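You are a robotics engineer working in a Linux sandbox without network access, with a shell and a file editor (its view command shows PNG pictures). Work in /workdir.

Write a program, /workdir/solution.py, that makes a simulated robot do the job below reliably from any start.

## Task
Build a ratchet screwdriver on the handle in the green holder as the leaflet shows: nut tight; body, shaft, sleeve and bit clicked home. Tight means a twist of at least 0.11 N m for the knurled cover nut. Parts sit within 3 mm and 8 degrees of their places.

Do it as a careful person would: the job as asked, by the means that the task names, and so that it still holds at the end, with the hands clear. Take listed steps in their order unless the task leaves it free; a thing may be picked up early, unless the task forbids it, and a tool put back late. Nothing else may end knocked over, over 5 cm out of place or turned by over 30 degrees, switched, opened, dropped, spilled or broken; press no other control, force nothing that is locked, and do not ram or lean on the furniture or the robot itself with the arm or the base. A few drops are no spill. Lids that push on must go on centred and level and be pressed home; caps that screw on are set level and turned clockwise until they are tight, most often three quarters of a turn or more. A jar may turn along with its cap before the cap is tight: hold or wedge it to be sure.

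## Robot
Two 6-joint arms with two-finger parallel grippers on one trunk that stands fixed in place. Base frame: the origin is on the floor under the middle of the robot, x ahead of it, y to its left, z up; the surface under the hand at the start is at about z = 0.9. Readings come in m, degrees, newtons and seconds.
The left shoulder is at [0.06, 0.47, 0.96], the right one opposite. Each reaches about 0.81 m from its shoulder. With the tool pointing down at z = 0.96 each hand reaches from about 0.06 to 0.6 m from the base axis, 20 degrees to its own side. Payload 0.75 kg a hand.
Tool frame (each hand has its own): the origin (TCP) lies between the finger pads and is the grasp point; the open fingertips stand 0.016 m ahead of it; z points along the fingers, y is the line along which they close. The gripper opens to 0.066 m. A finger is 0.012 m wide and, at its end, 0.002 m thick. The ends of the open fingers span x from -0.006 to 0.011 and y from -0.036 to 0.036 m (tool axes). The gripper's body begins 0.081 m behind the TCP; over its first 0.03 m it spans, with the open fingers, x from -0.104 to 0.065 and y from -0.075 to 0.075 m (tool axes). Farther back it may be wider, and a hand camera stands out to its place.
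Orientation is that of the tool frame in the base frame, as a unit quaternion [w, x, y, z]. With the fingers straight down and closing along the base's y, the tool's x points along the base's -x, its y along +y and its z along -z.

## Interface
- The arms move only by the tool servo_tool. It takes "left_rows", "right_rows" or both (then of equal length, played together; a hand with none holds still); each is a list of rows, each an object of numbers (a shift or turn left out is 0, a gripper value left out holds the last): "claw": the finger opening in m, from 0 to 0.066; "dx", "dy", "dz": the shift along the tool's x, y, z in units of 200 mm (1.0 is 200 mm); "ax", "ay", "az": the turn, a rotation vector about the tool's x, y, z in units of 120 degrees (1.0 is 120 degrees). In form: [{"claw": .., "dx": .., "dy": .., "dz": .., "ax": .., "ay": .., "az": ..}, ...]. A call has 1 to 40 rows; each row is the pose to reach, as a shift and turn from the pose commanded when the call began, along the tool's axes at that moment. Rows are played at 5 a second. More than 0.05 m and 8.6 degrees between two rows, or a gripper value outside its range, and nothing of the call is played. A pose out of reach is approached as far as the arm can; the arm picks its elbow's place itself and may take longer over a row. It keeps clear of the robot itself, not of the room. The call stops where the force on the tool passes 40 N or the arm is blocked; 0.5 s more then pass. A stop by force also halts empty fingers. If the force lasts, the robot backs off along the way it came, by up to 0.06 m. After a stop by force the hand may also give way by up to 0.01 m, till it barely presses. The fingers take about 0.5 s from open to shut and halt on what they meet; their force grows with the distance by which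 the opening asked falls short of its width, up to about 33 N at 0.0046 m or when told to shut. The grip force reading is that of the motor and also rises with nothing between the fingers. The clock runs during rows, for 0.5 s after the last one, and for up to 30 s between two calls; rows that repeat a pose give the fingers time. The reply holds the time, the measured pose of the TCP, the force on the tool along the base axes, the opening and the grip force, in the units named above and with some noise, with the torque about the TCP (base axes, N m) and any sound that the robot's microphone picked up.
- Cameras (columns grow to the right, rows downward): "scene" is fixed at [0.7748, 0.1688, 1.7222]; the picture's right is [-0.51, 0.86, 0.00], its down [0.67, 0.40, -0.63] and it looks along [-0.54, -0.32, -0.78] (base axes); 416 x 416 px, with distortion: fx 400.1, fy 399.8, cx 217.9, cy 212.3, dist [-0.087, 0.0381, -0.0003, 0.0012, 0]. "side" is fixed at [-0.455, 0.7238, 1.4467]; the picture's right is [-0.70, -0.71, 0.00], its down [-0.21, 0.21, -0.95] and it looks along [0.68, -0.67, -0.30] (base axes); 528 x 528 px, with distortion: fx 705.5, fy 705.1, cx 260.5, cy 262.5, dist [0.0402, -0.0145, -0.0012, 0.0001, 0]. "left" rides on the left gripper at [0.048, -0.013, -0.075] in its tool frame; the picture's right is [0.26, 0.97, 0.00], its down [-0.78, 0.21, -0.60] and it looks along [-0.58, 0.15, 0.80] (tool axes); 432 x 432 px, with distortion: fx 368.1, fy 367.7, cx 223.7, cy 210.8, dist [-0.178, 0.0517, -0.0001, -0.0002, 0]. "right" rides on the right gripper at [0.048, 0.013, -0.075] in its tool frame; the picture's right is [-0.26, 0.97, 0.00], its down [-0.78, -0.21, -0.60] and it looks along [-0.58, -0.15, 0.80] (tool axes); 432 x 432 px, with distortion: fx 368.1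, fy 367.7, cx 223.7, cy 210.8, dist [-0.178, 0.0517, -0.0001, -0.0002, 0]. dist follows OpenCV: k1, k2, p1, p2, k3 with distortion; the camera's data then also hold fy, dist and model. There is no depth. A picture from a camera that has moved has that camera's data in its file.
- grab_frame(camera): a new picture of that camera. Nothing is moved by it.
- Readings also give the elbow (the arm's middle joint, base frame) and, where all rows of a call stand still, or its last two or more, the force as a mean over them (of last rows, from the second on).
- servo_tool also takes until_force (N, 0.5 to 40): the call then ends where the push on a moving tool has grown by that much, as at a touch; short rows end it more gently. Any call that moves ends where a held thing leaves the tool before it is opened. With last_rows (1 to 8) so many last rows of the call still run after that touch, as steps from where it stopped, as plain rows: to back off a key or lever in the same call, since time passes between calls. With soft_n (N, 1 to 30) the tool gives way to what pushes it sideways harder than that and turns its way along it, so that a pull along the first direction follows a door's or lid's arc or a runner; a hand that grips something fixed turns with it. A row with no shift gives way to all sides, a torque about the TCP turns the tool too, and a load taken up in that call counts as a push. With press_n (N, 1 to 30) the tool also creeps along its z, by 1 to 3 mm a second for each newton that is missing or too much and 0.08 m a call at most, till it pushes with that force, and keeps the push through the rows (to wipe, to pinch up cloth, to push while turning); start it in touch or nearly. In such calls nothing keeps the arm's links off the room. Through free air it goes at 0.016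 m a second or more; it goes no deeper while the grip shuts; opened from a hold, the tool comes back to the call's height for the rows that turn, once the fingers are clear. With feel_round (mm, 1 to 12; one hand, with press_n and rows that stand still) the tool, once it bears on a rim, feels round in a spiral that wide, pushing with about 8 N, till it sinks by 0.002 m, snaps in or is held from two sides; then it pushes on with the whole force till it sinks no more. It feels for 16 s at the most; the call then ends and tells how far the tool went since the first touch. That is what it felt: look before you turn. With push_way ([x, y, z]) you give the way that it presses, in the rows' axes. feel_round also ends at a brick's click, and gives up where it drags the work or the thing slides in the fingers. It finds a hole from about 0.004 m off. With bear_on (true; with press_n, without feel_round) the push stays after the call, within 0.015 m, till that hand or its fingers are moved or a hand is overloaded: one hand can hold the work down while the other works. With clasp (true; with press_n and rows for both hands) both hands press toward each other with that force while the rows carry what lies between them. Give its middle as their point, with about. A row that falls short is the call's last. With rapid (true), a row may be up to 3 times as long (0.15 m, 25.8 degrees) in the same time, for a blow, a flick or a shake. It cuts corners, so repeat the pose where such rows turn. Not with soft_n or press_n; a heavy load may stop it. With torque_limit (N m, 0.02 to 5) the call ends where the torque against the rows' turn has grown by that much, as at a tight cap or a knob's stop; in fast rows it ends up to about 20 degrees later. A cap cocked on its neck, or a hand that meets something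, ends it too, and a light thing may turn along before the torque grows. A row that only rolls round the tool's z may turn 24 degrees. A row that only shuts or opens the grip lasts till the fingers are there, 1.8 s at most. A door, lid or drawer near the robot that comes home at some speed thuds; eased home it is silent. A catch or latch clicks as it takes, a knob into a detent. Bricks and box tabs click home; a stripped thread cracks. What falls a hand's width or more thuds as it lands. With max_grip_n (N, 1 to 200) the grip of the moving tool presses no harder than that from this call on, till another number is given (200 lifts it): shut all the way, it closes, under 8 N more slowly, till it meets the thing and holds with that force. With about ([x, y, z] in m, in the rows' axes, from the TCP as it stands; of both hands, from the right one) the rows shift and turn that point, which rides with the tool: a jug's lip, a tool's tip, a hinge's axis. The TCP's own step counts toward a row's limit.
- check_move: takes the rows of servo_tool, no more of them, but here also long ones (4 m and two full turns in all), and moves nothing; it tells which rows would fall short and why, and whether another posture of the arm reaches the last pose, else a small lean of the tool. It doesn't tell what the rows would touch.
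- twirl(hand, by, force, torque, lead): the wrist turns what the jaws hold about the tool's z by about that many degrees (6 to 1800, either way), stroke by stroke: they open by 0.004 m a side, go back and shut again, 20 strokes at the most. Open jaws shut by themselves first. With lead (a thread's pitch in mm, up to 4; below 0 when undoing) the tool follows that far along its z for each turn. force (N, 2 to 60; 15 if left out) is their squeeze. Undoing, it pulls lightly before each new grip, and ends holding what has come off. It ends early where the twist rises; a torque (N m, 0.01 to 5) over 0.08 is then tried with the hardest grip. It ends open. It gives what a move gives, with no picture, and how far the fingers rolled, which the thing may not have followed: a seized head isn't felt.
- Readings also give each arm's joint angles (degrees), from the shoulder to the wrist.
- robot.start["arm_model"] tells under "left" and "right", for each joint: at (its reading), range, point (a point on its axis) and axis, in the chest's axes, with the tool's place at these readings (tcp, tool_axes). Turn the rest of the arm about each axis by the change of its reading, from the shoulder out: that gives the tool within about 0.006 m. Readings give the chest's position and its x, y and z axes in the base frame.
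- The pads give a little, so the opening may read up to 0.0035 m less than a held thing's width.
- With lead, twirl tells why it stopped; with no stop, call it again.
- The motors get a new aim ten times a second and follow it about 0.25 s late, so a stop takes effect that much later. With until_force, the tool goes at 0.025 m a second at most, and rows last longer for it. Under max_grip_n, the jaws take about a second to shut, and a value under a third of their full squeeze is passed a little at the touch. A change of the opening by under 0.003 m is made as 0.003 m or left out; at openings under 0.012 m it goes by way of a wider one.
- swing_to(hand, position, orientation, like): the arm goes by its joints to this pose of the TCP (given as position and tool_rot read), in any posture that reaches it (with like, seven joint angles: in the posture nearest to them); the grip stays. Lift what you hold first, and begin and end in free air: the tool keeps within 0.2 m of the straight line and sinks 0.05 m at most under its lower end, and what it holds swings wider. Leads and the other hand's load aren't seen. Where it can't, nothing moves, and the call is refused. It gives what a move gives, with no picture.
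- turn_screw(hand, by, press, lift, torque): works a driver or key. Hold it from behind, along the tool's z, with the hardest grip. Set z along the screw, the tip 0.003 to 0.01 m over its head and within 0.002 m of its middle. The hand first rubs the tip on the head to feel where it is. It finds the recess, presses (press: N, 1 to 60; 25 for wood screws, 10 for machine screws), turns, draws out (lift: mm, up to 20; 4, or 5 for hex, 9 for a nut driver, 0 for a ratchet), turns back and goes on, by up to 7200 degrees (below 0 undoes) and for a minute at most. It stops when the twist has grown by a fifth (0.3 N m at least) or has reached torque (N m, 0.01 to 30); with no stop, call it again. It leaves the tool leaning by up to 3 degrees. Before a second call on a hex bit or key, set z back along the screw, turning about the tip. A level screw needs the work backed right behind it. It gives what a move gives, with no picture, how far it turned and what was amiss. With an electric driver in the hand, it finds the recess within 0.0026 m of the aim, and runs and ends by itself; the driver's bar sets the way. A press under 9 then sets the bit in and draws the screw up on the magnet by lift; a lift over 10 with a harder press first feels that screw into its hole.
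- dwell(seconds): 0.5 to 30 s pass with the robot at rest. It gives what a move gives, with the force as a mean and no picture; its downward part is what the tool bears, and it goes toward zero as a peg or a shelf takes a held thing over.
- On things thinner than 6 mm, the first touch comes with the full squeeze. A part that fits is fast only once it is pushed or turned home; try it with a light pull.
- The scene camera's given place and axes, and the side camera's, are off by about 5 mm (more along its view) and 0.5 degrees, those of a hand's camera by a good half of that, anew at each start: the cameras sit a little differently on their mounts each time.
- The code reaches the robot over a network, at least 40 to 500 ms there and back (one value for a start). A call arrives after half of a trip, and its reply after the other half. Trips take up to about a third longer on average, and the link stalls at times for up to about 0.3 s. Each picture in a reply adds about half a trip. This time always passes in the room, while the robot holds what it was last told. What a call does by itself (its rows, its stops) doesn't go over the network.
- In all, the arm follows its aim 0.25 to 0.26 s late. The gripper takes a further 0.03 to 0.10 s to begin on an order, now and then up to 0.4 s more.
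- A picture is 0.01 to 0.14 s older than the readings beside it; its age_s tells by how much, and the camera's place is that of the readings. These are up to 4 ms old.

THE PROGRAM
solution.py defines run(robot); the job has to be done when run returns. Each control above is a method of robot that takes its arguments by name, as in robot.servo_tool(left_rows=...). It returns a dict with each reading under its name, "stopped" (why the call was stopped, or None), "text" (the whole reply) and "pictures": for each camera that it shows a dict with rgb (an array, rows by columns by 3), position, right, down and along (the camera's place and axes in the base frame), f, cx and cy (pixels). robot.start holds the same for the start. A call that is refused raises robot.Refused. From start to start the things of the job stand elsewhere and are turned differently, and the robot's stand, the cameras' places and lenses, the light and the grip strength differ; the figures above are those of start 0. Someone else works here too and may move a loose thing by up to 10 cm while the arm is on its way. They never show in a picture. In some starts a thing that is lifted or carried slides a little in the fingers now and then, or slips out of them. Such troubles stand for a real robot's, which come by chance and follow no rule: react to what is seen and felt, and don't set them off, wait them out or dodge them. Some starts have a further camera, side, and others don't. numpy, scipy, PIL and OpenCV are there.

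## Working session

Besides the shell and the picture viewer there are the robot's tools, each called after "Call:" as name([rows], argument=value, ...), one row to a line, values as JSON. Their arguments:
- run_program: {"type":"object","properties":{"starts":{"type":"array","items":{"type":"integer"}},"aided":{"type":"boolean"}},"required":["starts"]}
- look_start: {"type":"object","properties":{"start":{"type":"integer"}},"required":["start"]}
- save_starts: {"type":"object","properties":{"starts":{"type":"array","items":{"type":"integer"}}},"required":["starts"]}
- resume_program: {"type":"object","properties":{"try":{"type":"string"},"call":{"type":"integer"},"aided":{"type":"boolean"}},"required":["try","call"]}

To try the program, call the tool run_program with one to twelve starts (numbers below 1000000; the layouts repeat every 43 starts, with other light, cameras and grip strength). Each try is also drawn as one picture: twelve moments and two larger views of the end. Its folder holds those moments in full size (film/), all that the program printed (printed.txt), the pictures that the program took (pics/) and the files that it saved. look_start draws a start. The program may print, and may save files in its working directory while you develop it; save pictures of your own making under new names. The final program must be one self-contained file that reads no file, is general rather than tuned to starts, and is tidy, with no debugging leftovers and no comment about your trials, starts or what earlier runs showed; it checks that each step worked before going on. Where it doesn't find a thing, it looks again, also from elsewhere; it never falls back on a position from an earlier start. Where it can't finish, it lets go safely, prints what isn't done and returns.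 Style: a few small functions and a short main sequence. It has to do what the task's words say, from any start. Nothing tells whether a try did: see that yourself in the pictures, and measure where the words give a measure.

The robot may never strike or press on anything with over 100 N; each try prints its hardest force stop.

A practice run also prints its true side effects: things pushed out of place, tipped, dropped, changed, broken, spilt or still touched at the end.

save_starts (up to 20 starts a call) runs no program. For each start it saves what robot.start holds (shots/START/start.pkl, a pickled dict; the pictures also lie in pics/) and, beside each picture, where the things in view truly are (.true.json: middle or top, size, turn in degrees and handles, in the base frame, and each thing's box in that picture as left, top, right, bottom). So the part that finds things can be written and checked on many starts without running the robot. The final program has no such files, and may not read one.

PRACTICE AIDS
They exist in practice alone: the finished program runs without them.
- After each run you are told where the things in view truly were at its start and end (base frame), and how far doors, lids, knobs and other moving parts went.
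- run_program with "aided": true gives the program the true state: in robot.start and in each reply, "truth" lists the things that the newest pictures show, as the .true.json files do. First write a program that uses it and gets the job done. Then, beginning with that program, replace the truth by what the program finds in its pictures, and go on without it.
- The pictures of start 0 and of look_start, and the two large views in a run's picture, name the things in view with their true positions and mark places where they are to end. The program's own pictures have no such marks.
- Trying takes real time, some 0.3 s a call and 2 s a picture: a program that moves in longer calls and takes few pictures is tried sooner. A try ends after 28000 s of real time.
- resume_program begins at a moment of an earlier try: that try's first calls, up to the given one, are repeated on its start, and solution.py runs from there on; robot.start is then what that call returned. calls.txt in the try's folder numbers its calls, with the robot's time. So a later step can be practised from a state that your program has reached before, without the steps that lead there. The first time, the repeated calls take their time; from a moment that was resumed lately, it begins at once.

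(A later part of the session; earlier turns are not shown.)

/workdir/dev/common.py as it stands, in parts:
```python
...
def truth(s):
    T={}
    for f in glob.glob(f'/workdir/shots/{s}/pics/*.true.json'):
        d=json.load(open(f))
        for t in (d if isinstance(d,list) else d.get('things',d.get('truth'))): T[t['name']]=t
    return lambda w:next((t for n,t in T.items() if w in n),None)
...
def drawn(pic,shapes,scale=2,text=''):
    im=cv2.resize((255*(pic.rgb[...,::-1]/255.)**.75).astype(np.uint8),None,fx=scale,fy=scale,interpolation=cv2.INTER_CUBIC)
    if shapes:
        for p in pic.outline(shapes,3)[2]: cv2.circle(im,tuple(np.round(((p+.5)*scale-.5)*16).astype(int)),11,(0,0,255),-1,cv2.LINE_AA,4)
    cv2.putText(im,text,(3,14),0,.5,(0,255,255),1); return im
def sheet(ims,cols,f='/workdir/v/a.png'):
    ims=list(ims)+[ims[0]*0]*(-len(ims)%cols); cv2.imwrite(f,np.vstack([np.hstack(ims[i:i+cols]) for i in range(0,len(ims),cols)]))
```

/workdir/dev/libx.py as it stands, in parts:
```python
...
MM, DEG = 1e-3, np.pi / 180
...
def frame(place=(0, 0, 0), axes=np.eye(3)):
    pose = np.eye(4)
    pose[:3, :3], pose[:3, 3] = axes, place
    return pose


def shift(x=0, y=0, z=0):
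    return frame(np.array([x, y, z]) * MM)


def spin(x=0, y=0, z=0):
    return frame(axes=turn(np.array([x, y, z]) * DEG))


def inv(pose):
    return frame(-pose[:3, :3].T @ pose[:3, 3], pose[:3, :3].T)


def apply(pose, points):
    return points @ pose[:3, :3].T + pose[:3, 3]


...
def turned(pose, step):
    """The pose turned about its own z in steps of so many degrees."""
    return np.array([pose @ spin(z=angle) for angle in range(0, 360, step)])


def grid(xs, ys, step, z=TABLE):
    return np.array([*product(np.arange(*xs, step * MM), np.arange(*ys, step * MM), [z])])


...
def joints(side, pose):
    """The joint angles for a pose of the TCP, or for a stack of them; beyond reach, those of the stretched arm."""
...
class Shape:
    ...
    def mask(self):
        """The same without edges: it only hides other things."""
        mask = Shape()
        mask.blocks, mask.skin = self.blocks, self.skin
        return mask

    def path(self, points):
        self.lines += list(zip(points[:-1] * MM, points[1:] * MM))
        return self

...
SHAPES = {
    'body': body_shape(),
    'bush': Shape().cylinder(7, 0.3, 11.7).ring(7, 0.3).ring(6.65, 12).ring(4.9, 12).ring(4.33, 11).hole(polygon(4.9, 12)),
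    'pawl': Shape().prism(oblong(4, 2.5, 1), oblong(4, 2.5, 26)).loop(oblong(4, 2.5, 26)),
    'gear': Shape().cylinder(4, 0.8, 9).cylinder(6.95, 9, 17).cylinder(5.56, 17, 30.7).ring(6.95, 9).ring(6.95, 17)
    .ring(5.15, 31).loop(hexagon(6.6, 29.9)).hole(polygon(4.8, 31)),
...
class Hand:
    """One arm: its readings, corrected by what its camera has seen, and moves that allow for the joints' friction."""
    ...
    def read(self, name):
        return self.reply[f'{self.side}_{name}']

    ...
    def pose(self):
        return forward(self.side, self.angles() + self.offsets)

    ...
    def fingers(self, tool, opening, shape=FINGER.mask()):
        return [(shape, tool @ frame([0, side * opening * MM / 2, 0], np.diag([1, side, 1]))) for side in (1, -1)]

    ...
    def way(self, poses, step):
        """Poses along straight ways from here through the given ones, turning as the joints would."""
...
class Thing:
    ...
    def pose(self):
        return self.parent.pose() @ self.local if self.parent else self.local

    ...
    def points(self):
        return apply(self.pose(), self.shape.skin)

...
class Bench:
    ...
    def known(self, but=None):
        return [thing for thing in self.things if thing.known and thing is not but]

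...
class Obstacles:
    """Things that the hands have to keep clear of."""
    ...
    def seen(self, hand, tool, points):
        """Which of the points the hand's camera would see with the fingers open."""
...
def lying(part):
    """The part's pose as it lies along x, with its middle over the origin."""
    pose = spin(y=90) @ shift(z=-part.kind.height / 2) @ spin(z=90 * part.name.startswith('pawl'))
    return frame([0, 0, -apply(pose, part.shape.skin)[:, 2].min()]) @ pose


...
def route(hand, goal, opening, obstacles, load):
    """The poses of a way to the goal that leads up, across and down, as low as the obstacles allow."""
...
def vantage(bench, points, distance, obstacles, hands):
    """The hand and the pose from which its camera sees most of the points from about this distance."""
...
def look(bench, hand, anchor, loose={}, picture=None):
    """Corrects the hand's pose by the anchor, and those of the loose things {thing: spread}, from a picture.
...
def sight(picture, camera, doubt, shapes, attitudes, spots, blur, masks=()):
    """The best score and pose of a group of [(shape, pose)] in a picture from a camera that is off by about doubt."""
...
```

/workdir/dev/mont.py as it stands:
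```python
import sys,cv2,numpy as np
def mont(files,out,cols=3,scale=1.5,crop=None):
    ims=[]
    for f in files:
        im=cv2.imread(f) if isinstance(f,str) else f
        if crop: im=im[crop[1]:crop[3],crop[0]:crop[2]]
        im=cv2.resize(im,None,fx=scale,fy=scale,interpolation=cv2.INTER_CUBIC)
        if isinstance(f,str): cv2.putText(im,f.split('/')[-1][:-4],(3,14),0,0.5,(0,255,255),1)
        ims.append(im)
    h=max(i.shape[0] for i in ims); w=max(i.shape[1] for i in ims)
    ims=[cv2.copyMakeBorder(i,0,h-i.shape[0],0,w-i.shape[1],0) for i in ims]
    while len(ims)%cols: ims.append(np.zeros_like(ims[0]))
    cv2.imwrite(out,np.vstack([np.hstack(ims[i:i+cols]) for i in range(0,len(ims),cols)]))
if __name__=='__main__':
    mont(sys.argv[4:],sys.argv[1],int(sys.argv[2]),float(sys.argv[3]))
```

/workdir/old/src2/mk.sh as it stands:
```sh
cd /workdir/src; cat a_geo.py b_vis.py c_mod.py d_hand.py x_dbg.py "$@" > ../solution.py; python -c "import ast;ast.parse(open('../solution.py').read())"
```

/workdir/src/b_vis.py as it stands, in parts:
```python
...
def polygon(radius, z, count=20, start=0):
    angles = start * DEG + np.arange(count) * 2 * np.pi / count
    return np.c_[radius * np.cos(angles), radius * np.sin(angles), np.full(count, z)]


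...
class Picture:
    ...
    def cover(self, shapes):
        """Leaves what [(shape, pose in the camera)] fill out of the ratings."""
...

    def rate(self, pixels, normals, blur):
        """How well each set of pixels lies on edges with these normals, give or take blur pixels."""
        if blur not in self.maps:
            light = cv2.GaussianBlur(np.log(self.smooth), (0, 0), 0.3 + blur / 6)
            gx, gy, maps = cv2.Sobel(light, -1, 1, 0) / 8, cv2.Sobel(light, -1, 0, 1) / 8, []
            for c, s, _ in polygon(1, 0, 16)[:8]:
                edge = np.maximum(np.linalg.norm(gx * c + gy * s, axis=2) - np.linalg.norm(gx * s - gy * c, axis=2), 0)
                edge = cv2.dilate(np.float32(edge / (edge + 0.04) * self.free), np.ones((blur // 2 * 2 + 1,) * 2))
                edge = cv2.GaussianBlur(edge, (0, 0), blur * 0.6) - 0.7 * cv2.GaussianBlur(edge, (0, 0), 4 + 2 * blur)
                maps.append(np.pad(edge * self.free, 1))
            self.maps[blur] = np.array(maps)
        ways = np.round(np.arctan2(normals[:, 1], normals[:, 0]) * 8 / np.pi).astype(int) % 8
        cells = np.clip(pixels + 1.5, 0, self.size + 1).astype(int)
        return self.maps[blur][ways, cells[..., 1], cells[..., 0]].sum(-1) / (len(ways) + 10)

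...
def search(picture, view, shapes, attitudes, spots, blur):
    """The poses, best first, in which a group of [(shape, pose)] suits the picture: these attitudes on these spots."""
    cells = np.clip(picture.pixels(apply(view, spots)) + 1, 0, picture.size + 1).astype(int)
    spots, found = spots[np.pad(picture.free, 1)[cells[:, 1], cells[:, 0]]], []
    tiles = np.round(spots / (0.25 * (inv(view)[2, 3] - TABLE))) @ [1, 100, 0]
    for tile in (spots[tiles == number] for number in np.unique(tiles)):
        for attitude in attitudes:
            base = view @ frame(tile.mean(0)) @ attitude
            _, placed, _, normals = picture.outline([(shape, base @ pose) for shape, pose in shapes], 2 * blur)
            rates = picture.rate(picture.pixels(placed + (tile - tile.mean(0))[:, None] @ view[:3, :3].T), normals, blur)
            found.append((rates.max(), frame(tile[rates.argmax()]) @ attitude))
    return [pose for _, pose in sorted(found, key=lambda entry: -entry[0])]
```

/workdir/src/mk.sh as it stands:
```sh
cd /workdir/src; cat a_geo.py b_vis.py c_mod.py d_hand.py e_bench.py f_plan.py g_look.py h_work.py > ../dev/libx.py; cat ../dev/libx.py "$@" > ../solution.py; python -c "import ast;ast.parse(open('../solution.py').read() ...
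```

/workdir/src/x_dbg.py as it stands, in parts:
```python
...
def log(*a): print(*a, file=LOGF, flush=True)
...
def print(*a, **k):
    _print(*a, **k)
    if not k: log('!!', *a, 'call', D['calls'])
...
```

View /workdir/v/a.png

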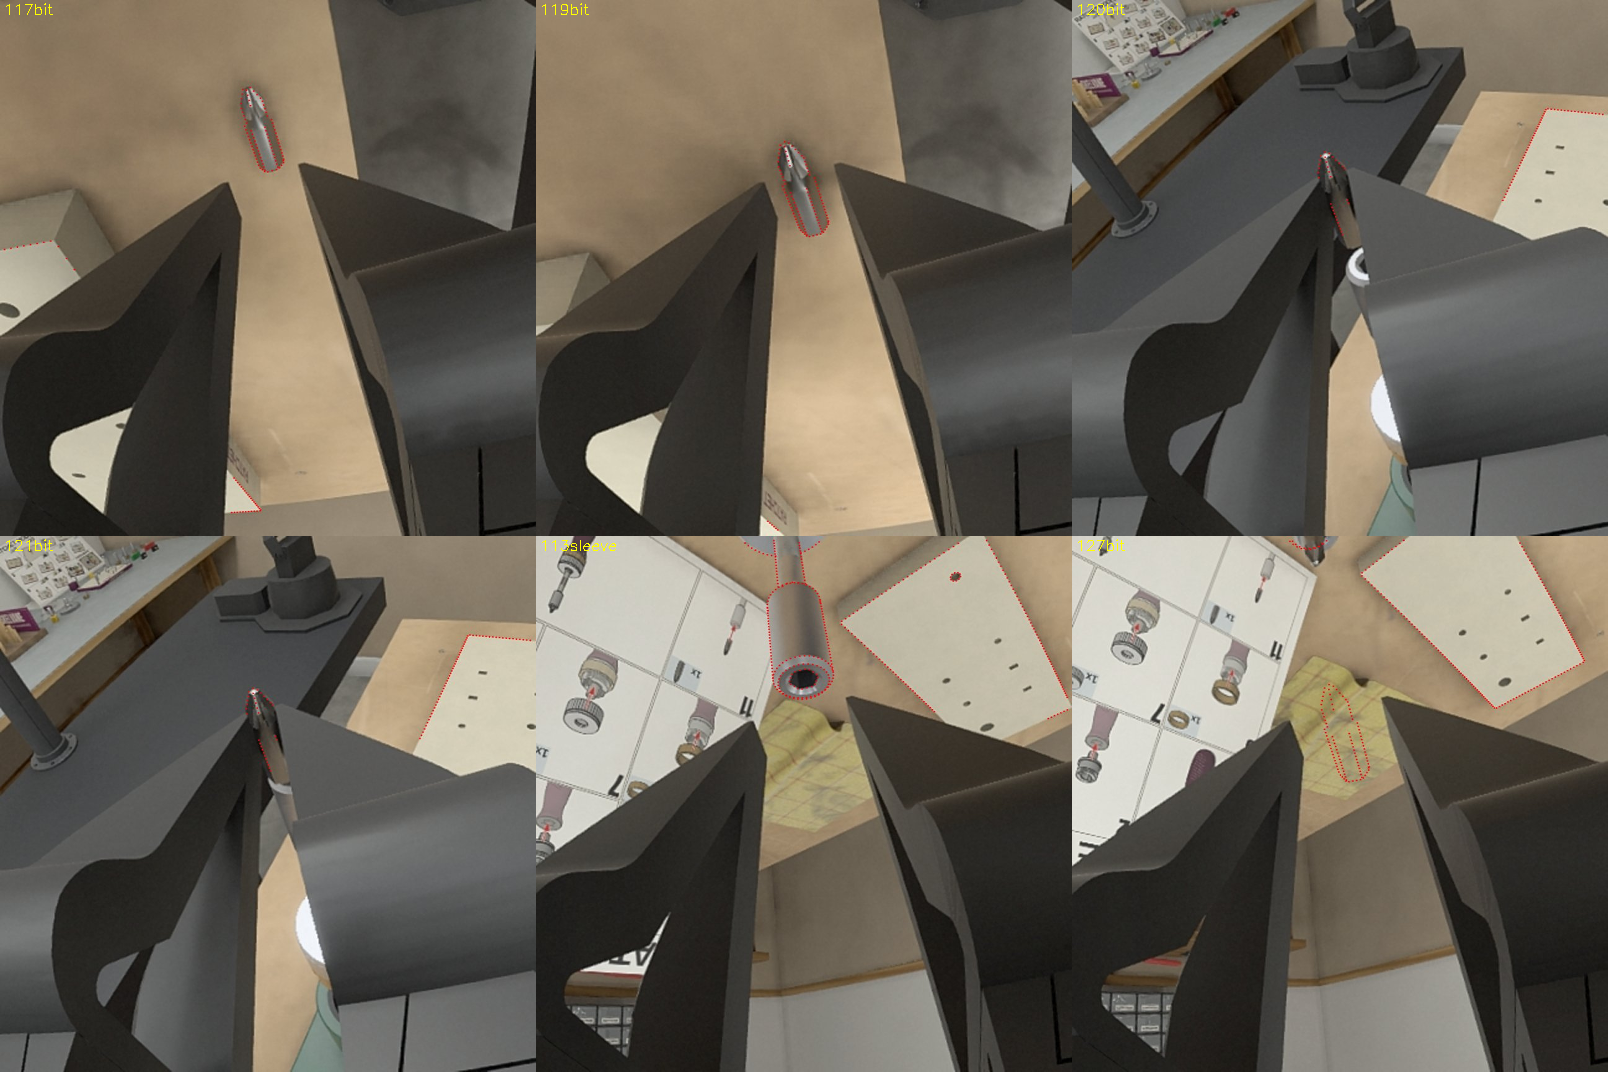

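```bash
cd /workdir/runs/031_start4; cut -c1-200 log.txt | grep -v "^     <" | sed -n 1,32p; echo ...; cut -c1-200 log.txt | sed -n '/MOUNT bit/,$p'; ls *sight.jpg
```

```text
   sight 1 0.71 0.58 0.59 0.23 0.24 0.25 ([0.37, -0.211, 0.9], np.float64(1.0), 0) 1s
   look 2 r d6.0 [-1.3 4.0 -0.7 0.5 -0.7 1.6] 0.71  holder:0.71 [2.2 -7.1 0.0 0.0 0.0 -0.1] T [0.373, -0.22] y-90 t0 z0.908
   sight 3 0.88 0.89 0.59 0.63 0.88 0.81 ([0.58, -0.291, 0.9], np.float64(1.0), 1) 0s
   sight 4 0.70 0.70 0.69 0.69 0.27 0.66 ([0.375, 0.076, 0.925], np.float64(1.0), 10) 6s
   look 5 r d4.0 [1.6 1.0 0.4 -0.1 0.2 0.3] 0.68  board:0.91 [3.6 -3.7 0.0 0.0 0.0 -0.1] T [0.381, 0.07] y-81 t0 z0.9
   look 6 l d6.0 [1.1 10.6 1.7 1.0 1.8 1.3] 0.73  board:0.95 T [0.381, 0.07] y-81 t0 z0.9
 find bit
   look 7 r d4.0 [-1.2 -1.1 -0.7 0.0 -0.0 0.0] 0.66  board:0.88 T [0.381, 0.07] y-81 t0 z0.9
   sight 8 0.25 0.39 0.37 0.26 0.26 0.36 ([0.582, 0.066, 0.903], np.float64(0.0), -160) 3s
   look 9 l d4.0 [0.0 0.0 0.0 0.0 0.0 0.0] 0.00/0.00  board:-1.00 T [0.381, 0.07] y-81 t0 z0.9
   sight 10 0.31 0.29 0.33 0.27 0.31 0.22 ([0.566, 0.039, 0.903], np.float64(0.0), 100) 1s
   look 11 l d4.0 [-0.4 -1.8 1.0 0.0 -0.0 0.0] 0.71  board:0.93 T [0.381, 0.07] y-81 t0 z0.9
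   sight 12 0.29 0.43 0.46 0.39 0.46 0.39 ([0.563, 0.034, 0.903], np.float64(0.0), 2) 2s
   look 13 l d4.0 [0.0 0.0 0.0 0.0 0.0 0.0] 0.00/0.00  board:-1.00 T [0.381, 0.07] y-81 t0 z0.9
   sight 14 0.35 0.38 0.34 0.37 0.36 0.26 ([0.597, 0.033, 0.903], np.float64(0.0), 180) 1s
   look 15 r d3.9 [0.0 -0.2 -1.3 -0.1 0.3 -0.0] 0.71  board:-1.00 T [0.381, 0.07] y-81 t0 z0.9
   sight 16 0.30 0.22 0.26 0.18 0.27 0.22 ([0.563, -0.021, 0.903], np.float64(0.0), 9) 1s
   look 17 l d4.0 [-0.8 -3.2 -2.5 0.5 0.5 -0.4] 0.72  board:0.93 T [0.381, 0.07] y-81 t0 z0.9
   sight 18 0.37 0.27 0.38 0.31 0.26 0.36 ([0.251, -0.21, 0.903], np.float64(0.0), -180) 5s
   look 19 r d4.0 [1.3 1.8 0.1 0.2 -0.3 0.4] 0.85  board:0.94 T [0.381, 0.07] y-81 t0 z0.9
   sight 20 0.49 0.53 0.49 0.54 0.44 0.31 ([0.232, -0.204, 0.903], np.float64(0.0), -180) 1s
 found [ 0.232 -0.204  0.903] T [0.322, -0.124] y84 t90 z0.9
 plan bit right cost 41 lean 10 -80 w8 to sleeve [0.372, -0.217, 1.12] [65, -5, 125, -11, 56, 70] [10, 15, 89, 75, 107, 73] 0s
MOUNT body call 35 clock 141.6 real 72
 plan body left cost 2 lean 10 10 w31 to table [0.287, 0.013, 0.9] [-41, 13, 95, -2, 63, 10] [-64, 26, 76, 1, 69, -4] 2s
   look 21 l d4.0 [0.4 0.4 0.4 -0.2 -0.1 -0.1] 0.69  body:0.65 [0.3 -0.1 -0.2 0.1 -0.4 0.0] T [0.394, 0.174] y-81 t0 z0.905
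   look 22 l d0.8 [-0.5 0.1 -0.3 0.0 0.0 -0.0] 0.70  body:0.65 [0.1 -0.0 -0.0 -0.1 -0.1 -0.0] T [0.394, 0.174] y-81 t0 z0.905
   look 23 l d0.8 [0.1 -0.0 0.1 -0.1 -0.1 -0.0] 0.71  body:0.69 [0.0 0.1 -0.0 0.1 0.0 0.1] T [0.394, 0.174] y-81 t0 z0.905
  picked F[2.8, -3.7, -1.5] w29.8
   look 24 l d3.8 [-0.6 0.5 1.7 -0.1 -0.1 0.1] 0.75 board:0.93 body:0.73 [0.1 0.1 -0.3 0.0 -0.2 -0.1] T [0.288, 0.011] y-90 t0 z0.916
   look 25 l d0.6 [-0.1 -0.0 0.1 -0.0 0.0 0.0] 0.75 board:0.92 body:0.73 [-0.0 -0.0 0.0 0.1 -0.0 -0.0] T [0.288, 0.011] y-90 t0 z0.906
  release [0.0 0.0 0.0 0.6 0.6 -0.2] F[-0.2, 0.4, 3.3] w29.8
...
MOUNT bit call 661 clock 1512.9 real 744
 plan bit right cost 40 lean 10 -80 w8 to sleeve [0.372, -0.216, 1.12] [65, -5, 125, -11, 56, 70] [9, 14, 90, 75, 106, 72] 0s
   look 127 r d4.0 [2.0 1.2 -1.0 -0.7 -0.6 -0.0] 0.45/0.46  bit:0.10 [0.1 -0.2 -0.0 0.1 0.0 0.2] T [0.322, -0.124] y84 t90 z0.9
!! bit: the bit is not where it was call 663
 find bit
   look 128 r d4.0 [-0.7 4.7 -0.6 1.1 0.4 0.4] 0.78  board:0.90 T [0.381, 0.07] y-81 t0 z0.9
   sight 129 0.37 0.34 0.35 0.43 0.28 0.36 ([0.557, 0.061, 0.903], np.float64(0.0), 39) 5s
   look 130 l d2.9 [0.0 0.0 0.0 0.0 0.0 0.0] 0.00/0.00  board:-1.00 T [0.381, 0.07] y-81 t0 z0.9
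   sight 131 0.29 0.28 0.29 0.27 0.30 0.29 ([0.569, 0.053, 0.903], np.float64(0.0), 122) 1s
   look 132 r d4.0 [-1.9 -0.8 0.4 -0.1 -0.1 0.1] 0.61  board:0.92 T 
   sight 133 0.38 0.32 0.29 0.40 0.45 0.43 ([0.229, -0.302, 0.903], np.float64(0.0), 91) 3s
   look 134 r d3.7 [-0.3 -1.2 3.3 -0.2 0.2 -0.4] 0.69  board:0.96 T 
   sight 135 0.18 0.25 0.33 0.19 0.13 0.33 ([0.226, -0.31, 0.903], np.float64(0.0), 89) 1s
   look 136 r d4.0 [1.4 -7.0 -3.6 0.6 0.4 -0.3] 0.65  board:0.88 T [0.381, 0.07] y-81 t0 z0.9
   sight 137 0.49 0.41 0.52 0.18 0.38 0.36 ([0.329, -0.123, 0.903], np.float64(0.0), 159) 4s
!! bit: the arm has not got there call 681
!! Not done: bit (the arm has not got there). call 682
Traceback (most recent call last):
  File "solution.py", line 1386, in _
    try: f(Counted(robot))
         ~^^^^^^^^^^^^^^^^
  File "solution.py", line 1287, in run
    park(bench, hand)
    ~~~~^^^^^^^^^^^^^
  File "solution.py", line 917, in park
    fly(bench, hand, hand.rest, None)
    ~~~^^^^^^^^^^^^^^^^^^^^^^^^^^^^^^
  File "solution.py", line 912, in fly
    poses = route(hand, goal, max(hand.width(), opening or 0), Obstacles(bench.known(but=load)), load)
  File "solution.py", line 878, in route
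    require(best[0] > 0, 'the way is blocked')
    ~~~~~~~^^^^^^^^^^^^^^^^^^^^^^^^^^^^^^^^^^^
  File "solution.py", line 26, in require
    raise Mishap(trouble)
<run_path>.Mishap: the way is blocked

END calls 682 real 800
001sight.jpg
003sight.jpg
004sight.jpg
008sight.jpg
010sight.jpg
012sight.jpg
014sight.jpg
016sight.jpg
018sight.jpg
020sight.jpg
129sight.jpg
131sight.jpg
133sight.jpg
135sight.jpg
137sight.jpg
```

```bash
cd /workdir/runs/031_start4; python ../../dev/mont.py ../../v/a.png 4 0.45 008sight.jpg 010sight.jpg 012sight.jpg 016sight.jpg 018sight.jpg 020sight.jpg 133sight.jpg 137sight.jpg; tail -12 calls.txt | cut -c1-260; cat printed.txt | tail
```

```text
671 1554.2 s grab_frame
672 1563.7 s servo_tool
673 1564.8 s swing_to
674 1569.6 s servo_tool
675 1569.9 s grab_frame
676 1577.7 s servo_tool
677 1577.9 s grab_frame
678 1589.0 s servo_tool
679 1589.3 s grab_frame
680 1597.2 s servo_tool
681 1602.0 s servo_tool
682 1604.6 s servo_tool
    fly(bench, hand, hand.rest, None)
    ~~~^^^^^^^^^^^^^^^^^^^^^^^^^^^^^^
  File "solution.py", line 912, in fly
    poses = route(hand, goal, max(hand.width(), opening or 0), Obstacles(bench.known(but=load)), load)
  File "solution.py", line 878, in route
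    require(best[0] > 0, 'the way is blocked')
    ~~~~~~~^^^^^^^^^^^^^^^^^^^^^^^^^^^^^^^^^^^
  File "solution.py", line 26, in require
    raise Mishap(trouble)
<run_path>.Mishap: the way is blocked
```

View /workdir/v/a.png

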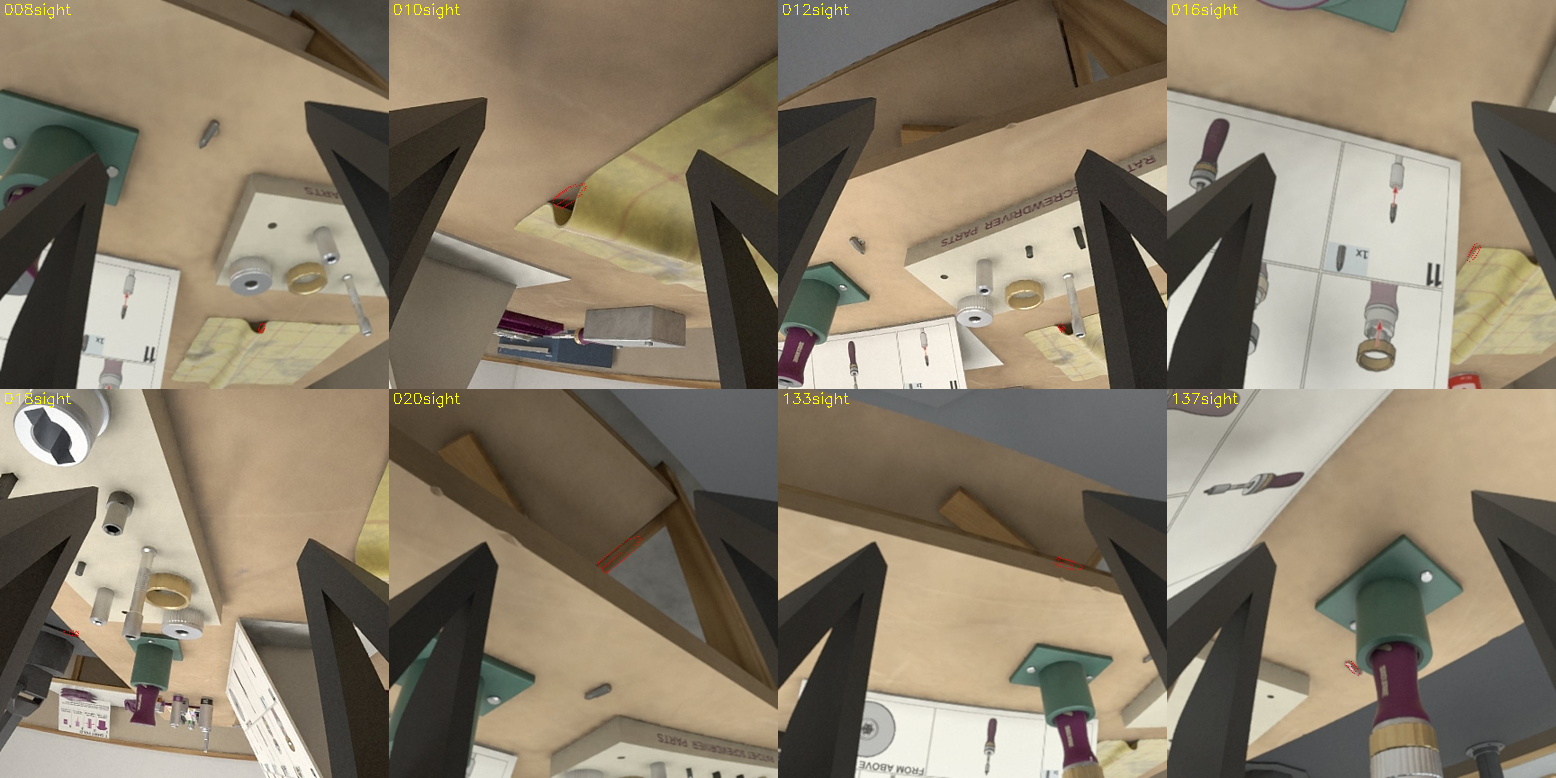

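```bash
cd /workdir; ls runs/031_start4/film | tail -5; cat dev/common.py; python - <<'E'
import sys; sys.path.insert(0,'dev')
from common import *
for t in truth(4): print(t['name'], t['centre'], t.get('size'), t['yaw'])
E
ls runs | tr '\n' ' '; ls dev | tr '\n' ' '
```

```text
07_788s.png
08_973s.png
09_1137s.png
10_1404s.png
11_1605s.png
import sys,pickle,json,glob,time; sys.path.insert(0,'/workdir/dev')
import cv2, numpy as np
np.set_printoptions(suppress=True,linewidth=200)
def truth(s):
    T={}
    for f in glob.glob(f'/workdir/shots/{s}/pics/*.true.json'):
        d=json.load(open(f))
        for t in (d if isinstance(d,list) else d.get('things',d.get('truth'))): T[t['name']]=t
    return lambda w:next((t for n,t in T.items() if w in n),None)
def start(s): return pickle.load(open(f'/workdir/shots/{s}/start.pkl','rb'))
def drawn(pic,shapes,scale=2,text=''):
    im=cv2.resize((255*(pic.rgb[...,::-1]/255.)**.75).astype(np.uint8),None,fx=scale,fy=scale,interpolation=cv2.INTER_CUBIC)
    if shapes:
        for p in pic.outline(shapes,3)[2]: cv2.circle(im,tuple(np.round(((p+.5)*scale-.5)*16).astype(int)),11,(0,0,255),-1,cv2.LINE_AA,4)
    cv2.putText(im,text,(3,14),0,.5,(0,255,255),1); return im
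def sheet(ims,cols,f='/workdir/v/a.png'):
    ims=list(ims)+[ims[0]*0]*(-len(ims)%cols); cv2.imwrite(f,np.vstack([np.hstack(ims[i:i+cols]) for i in range(0,len(ims),cols)]))
003_start3 004_start3 005_start3 005_start6 005_start9 006_start3 007_start3 008_start3 009_start3 010_start3 011_start3 012_start3 013_start3 014_start3 015_start3 016_start3 017_start3 018_start3 019_start3 020_start3 021_start3 022_start3 023_start3 024_start3 025_start3 026_start3 027_start3 028_start3 029_start1 029_start10 029_start14 029_start17 029_start19 029_start2 029_start24 029_start25 029_start37 029_start5 029_start6 029_start9 030_start4 030_start7 031_start4 031_start7 bitv.py bundle.py cal_f.pkl cal_f.py cal_h.py cal_p.pkl cal_p.py cam0.py common.py crop.py e1.py e2.py e3.py fits.pkl gr.py gs.py gs2.py lay.pkl lay.py lead.py lf.py lib0.py lib1.py libx.py mod0.py mod1.py mont.py pl.py pl2.py plot.py prof.py reach.py stiff.py sv.py t1.py t2.py t3.py t4.py t5.pkl t5.py t6.py t7.py tab.py vis.py Traceback (most recent call last):
  File "<stdin>", line 3, in <module>
TypeError: 'function' object is not iterable
```

View /workdir/runs/031_start4/film.png

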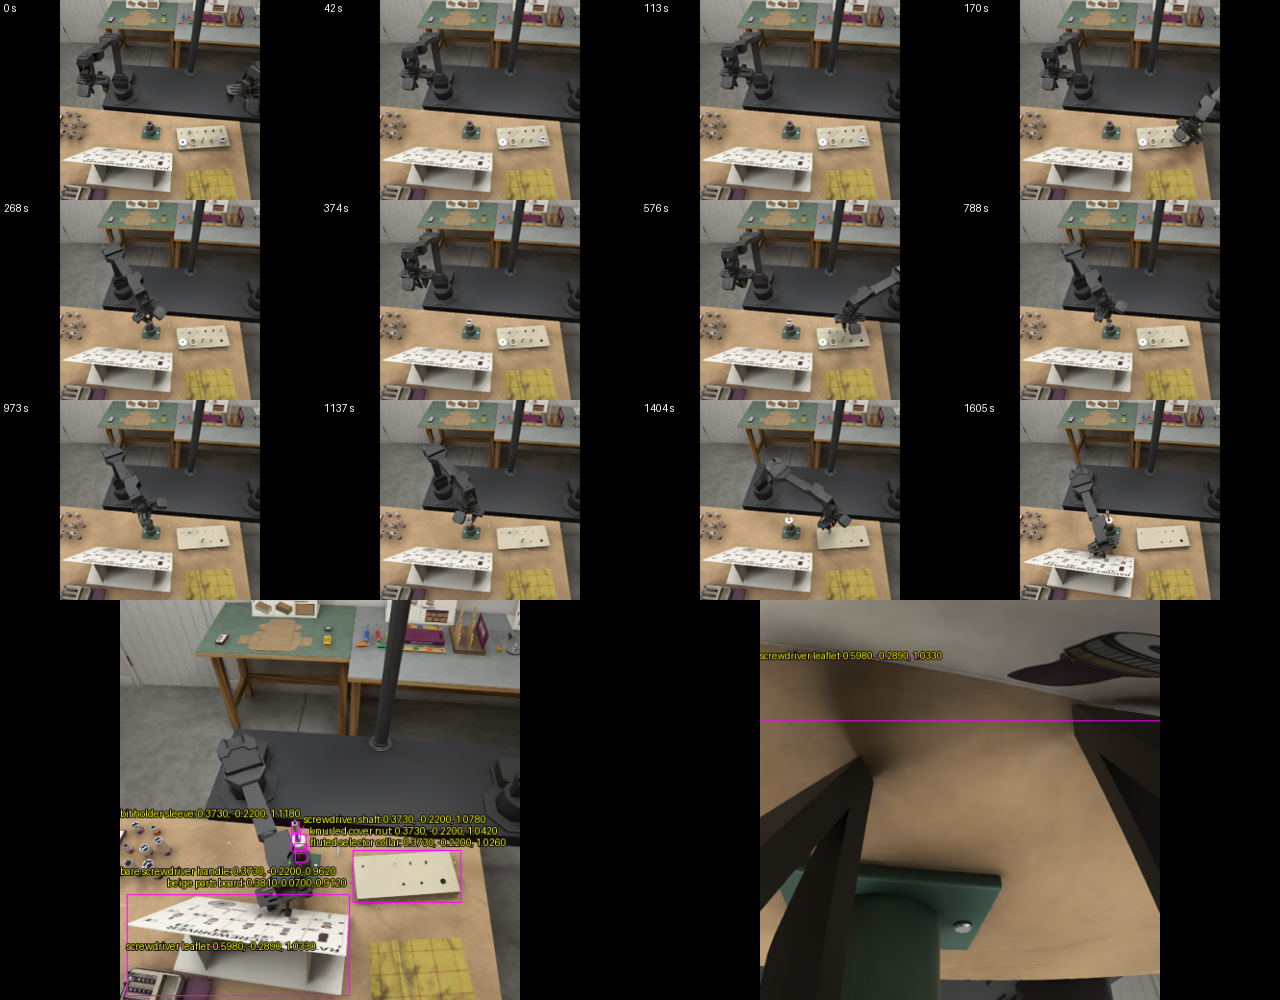

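```bash
cd /workdir; cat > dev/rt.py <<'E'
from common import *
import types
src=open('/workdir/dev/libx.py').read(); exec(src)
def load(run,part):
    H,T,_,_=pickle.load(open(f'/workdir/runs/{run}/state_{part}.pkl','rb'))
    Hand.mount_error=lambda s:np.zeros(6)
    bench=Bench(types.SimpleNamespace(start=H[0]['reply'])); by={t.name:t for t in bench.things}
    for h,d in zip(bench.hands,H): h.__dict__.update(d)
    for t,(p,l,k) in zip(bench.things,T): t.parent,t.local,t.known=by.get(p),l,k
    bench.leaflet.shape=bench.leaflet.shape.mask()
    return bench
if __name__=='__main__':
    b=load('031_start4','bit'); b.parts[-1].known=False; ob=Obstacles(b.known()); h=b.right
    S=pickle.load(open('/workdir/runs/031_start4/shots.pkl','rb')); p0=[s for s in S if s[0]==136][0][3]
    print(p0[:3,3],(joints('right',p0)/DEG).round())
    h.pose=lambda:p0
    pts=apply(frame([.329,-.123,.903])@spin(z=159)@spin(y=90),SHAPES['bit'].skin)
    for k in range(6):
        _,tool=vantage(b,pts,.16,ob,[h]); w=h.way(route(h,tool,66,ob,None),20); q=joints('right',w)/DEG
        print(tool[:3,3].round(3),q[-1].round(),'min',q.min(0).round(),'max',q.max(0).round(),'step',abs(np.diff(q,axis=0)).max(0).round())
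    d=json.load(open('/workdir/shots/4/pics/000_scene.true.json'))
    for t in (d if isinstance(d,list) else d.get('things',d.get('truth'))):
        if 'leaf' in t['name'] or 'board' in t['name'] or 'bit' in t['name']: print(t)
E
cd dev; python rt.py
```

```text
[ 0.47991818 -0.28998868  1.02765096] [  21.   23.   65.    4.   96. -129.]
[ 0.271 -0.135  0.953] [ 59.   7. 102.  -2.  66.  24.] min [  21.    4.   32.   -2.   66. -128.] max [ 59.  26. 102.   5. 126.  24.] step [1. 2. 8. 0. 6. 5.]
[ 0.27  -0.132  0.953] [ 59.   8. 101.  -3.  67.  29.] min [  21.    4.   32.   -3.   67. -128.] max [ 59.  26. 101.   5. 126.  29.] step [1. 2. 8. 0. 6. 5.]
[ 0.269 -0.129  0.953] [ 60.   8. 101.  -3.  67.  33.] min [  21.    5.   32.   -3.   67. -128.] max [ 60.  26. 101.   5. 126.  33.] step [1. 2. 8. 0. 6. 5.]
[ 0.272 -0.138  0.953] [ 58.   7. 103.  -2.  66.  19.] min [  21.    3.   32.   -2.   66. -128.] max [ 58.  26. 103.   5. 126.  19.] step [1. 2. 8. 0. 6. 5.]
[ 0.272 -0.136  0.953] [ 59.   7. 102.  -2.  66.  22.] min [  21.    4.   32.   -2.   66. -128.] max [ 59.  26. 102.   5. 126.  22.] step [1. 2. 8. 0. 6. 5.]
[ 0.269 -0.128  0.953] [ 60.   8. 100.  -3.  67.  35.] min [  21.    5.   32.   -3.   67. -128.] max [ 60.  26. 100.   5. 126.  35.] step [1. 2. 8. 0. 6. 5.]
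{'name': 'bit holder sleeve', 'centre': [0.363, -0.004, 0.94], 'size': [0.015, 0.015, 0.03], 'yaw': -81.0, 'tilt': 0, 'foot_top_z': [0.925, 0.955], 'box': [266, 269, 273, 278]}
{'name': 'new cross-head bit', 'centre': [0.322, -0.124, 0.903], 'size': [0.007, 0.006, 0.025], 'yaw': 84.0, 'tilt': 90, 'foot_top_z': [0.9, 0.906]}
{'name': 'beige parts board', 'centre': [0.381, 0.07, 0.912], 'size': [0.28, 0.124, 0.025], 'yaw': -81.0, 'tilt': 0, 'foot_top_z': [0.9, 0.925], 'box': [242, 260, 354, 314]}
```

```bash
cd /workdir; cp -r src old/src3; cd src; python - <<'E'
import re
def sub(f,a,b,n=1):
    s=open(f).read(); assert s.count(a)>=1,(f,a); open(f,'w').write(s.replace(a,b) if n==0 else s.replace(a,b,n))
sub('b_vis.py','''    def rate(self, pixels''','''    def shows(self, pixels):
        """Which of the pixels lie in the picture and aren't covered."""
        cells = np.clip(pixels + 1.5, 0, self.size + 1).astype(int)
        return np.pad(self.free, 1)[cells[..., 1], cells[..., 0]]

    def stands_out(self, inner, outer):
        """For rows of inner and outer pixels: up to 1, how far the inner alone differ from the outer ones' usual colour."""
        hidden = [np.repeat(~self.shows(pixels)[..., None], 3, -1) for pixels in (inner, outer)]
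        colours = [np.ma.array(np.log(self.colours(pixels)), mask=mask) for pixels, mask in zip((inner, outer), hidden)]
        ground, shares = np.ma.median(colours[1], axis=1, keepdims=True), []
        for ratio in (colour - ground for colour in colours):
            difference = np.sqrt(0.08 * ratio.mean(2) ** 2 + 3 * ratio.var(2))
            shares.append((difference ** 2 / (difference ** 2 + 0.06 ** 2)).mean(1).filled(0))
        return (shares[0] - shares[1]) * (hidden[1].mean((1, 2)) < 0.6)

    def rate(self, pixels''')
sub('b_vis.py','''    cells = np.clip(picture.pixels(apply(view, spots)) + 1, 0, picture.size + 1).astype(int)
    spots, found = spots[np.pad(picture.free, 1)[cells[:, 1], cells[:, 0]]], []
''','''    spots, found = spots[picture.shows(picture.pixels(apply(view, spots)))], []
''')
open('b_vis.py','a').write('''

def specks(picture, view, spots, size):
    """The few spots on which something of about this size seems to lie."""
    inner, outer = (picture.pixels(apply(view, spots[:, None] + polygon(radius, height, count) * MM))
                    for radius, height, count in ((1.5, 2.5, 5), (0.6 * size + 4, 0, 16)))
    rates, found = picture.stands_out(inner, outer), []
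    while len(found) < 4 and rates.max(initial=0) > 0.25:
        found.append(spots[rates.argmax()])
        rates[np.linalg.norm(spots - found[-1], axis=1) < 0.7 * size * MM] = 0
    return found


def distinctness(picture, points):
    """How well the figure of these points, given in the camera, stands out from what is round it."""
    pixels = picture.pixels(points)
    hull = ConvexHull(pixels)
    corners = pixels[hull.vertices]
    rim = np.linspace(corners, np.roll(corners, 1, 0), 8).reshape(-1, 2)
    outward = hull.equations[(rim @ hull.equations[:, :2].T + hull.equations[:, 2]).argmax(1), :2]
    inner = 0.8 * pixels + 0.2 * pixels.mean(0)
    return picture.stands_out(inner[None], (rim + outward * (3 + 0.6 / points[:, 2].mean()))[None])[0]
''')
E
sh mk.sh x_dbg.py; cd ../dev; cat > fd.py <<'E'
from rt import *
ims=[]
for run,s,ns in (('031_start4',4,(7,9,11,13,15,17,19,128,130,132,134,136)),('031_start7',7,(7,9))):
    S={e[0]:e for e in pickle.load(open(f'/workdir/runs/{run}/shots.pkl','rb'))}
    for n in ns:
        b=load(run,'body' if n<100 else 'bit'); part=b.parts[-1]; part.known=False
        _,side,data,old,mnt,w=S[n]; h=b.right if side=='right' else b.left
        h.angles=lambda:joints(side,old); h.offsets=np.zeros(6); h.checked=None; h.width=lambda:w
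        pic=Picture(data); look(b,h,b.board,picture=pic); tool=h.pose(); cam=tool@h.mount; others=b.known()
        spots=b.ground(grid((0.2,0.62),(-0.5,0.42),3)); seen=Obstacles(others).seen(h,tool,spots+[0,0,.003]); spots=spots[seen]
        masks=[(t.shape.mask(),t.pose()) for t in others if t is not b.board]+h.fingers(tool,66)
        pic.cover([(sh,inv(cam)@p) for sh,p in masks]); att=[p@lying(part) for p in turned(np.eye(4),10)]+[spin(z=y) for y in (0,15,30,45)]
        t0=time.time(); res=[]; T=np.array(truth(s)('head bit')['centre'])
        for sp in specks(pic,inv(cam),spots,25):
            near=(sp+grid((-.012,.0121),(-.012,.0121),2,0)); sc,pose=sight(pic,cam,np.repeat([1,.2],3),[(part.shape,np.eye(4))],att,near,2,masks)
            d=distinctness(pic,apply(inv(cam)@pose,part.shape.skin)); res.append((sc,d,np.linalg.norm((pose@shift(z=12))[:3,3]-T)*1e3,pose))
        print(s,n,len(spots),'vis' if np.linalg.norm(spots-T,axis=1).min(initial=1)<.005 else '   ',' | '.join('%.2f %.2f %3.0f'%r[:3] for r in res),'%.1fs'%(time.time()-t0))
        ims.append(drawn(pic,[(part.shape,inv(cam)@r[3]) for r in res],1,str(n)))
sheet(ims,5)
E
python fd.py
```

```text
4 7 9231 vis 0.24 0.09  95 | 0.59 0.84   3 | 0.32 -0.10 142 | 0.21 0.29 229 2.0s
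4 9 2441     0.15 -0.13 338 | 0.32 -0.07 272 | 0.36 0.15 357 | 0.39 0.01 297 2.3s
4 11 9526 vis 0.21 0.08 103 | 0.48 0.83   4 | 0.33 0.22 184 | 0.33 -0.22 105 1.9s
4 13 1819     0.25 0.05 310 | 0.30 0.07 324 | 0.28 0.53 280 | 0.39 0.34 312 2.4s
4 15 2721     0.39 0.39 287 | 0.25 0.28 274 | 0.31 0.19 273 | 0.33 0.03 156 1.7s
4 17 13257     0.27 0.39  75 | 0.18 0.09 261 | 0.31 0.07 171 | 0.14 0.12  48 1.9s
4 19 5199 vis 0.46 0.88   3 | 0.38 -0.20 142 | 0.32 -0.36 121 | 0.38 0.37 117 2.1s
4 128 15164 vis 0.40 0.87   4 | 0.18 0.06  99 | 0.29 0.05 216 | 0.20 0.03 171 1.7s
4 130 2233     0.33 0.35 355 | 0.40 0.24 296 | 0.44 0.51 300 | 0.27 -0.17 334 2.4s
4 132 9086     0.41 0.28 168 | 0.33 -0.08 141 | 0.39 0.21 172 | 0.29 -0.23 327 1.8s
4 134 4291 vis 0.50 0.89   5 | 0.36 0.34 129 | 0.35 0.25 123 | 0.37 -0.12 227 2.0s
4 136 7606 vis 0.20 0.05 101 | 0.50 0.77   7 | 0.38 0.28 147 | 0.20 0.42  85 1.8s
7 7 7538 vis 0.20 0.09 103 | 0.59 0.88   4 | 0.29 0.12  75 | 0.25 -0.08 174 1.9s
7 9 4356 vis 0.19 0.21  98 | 0.56 0.87   4 | 0.31 0.47  84 | 0.30 0.61  94 2.3s
```

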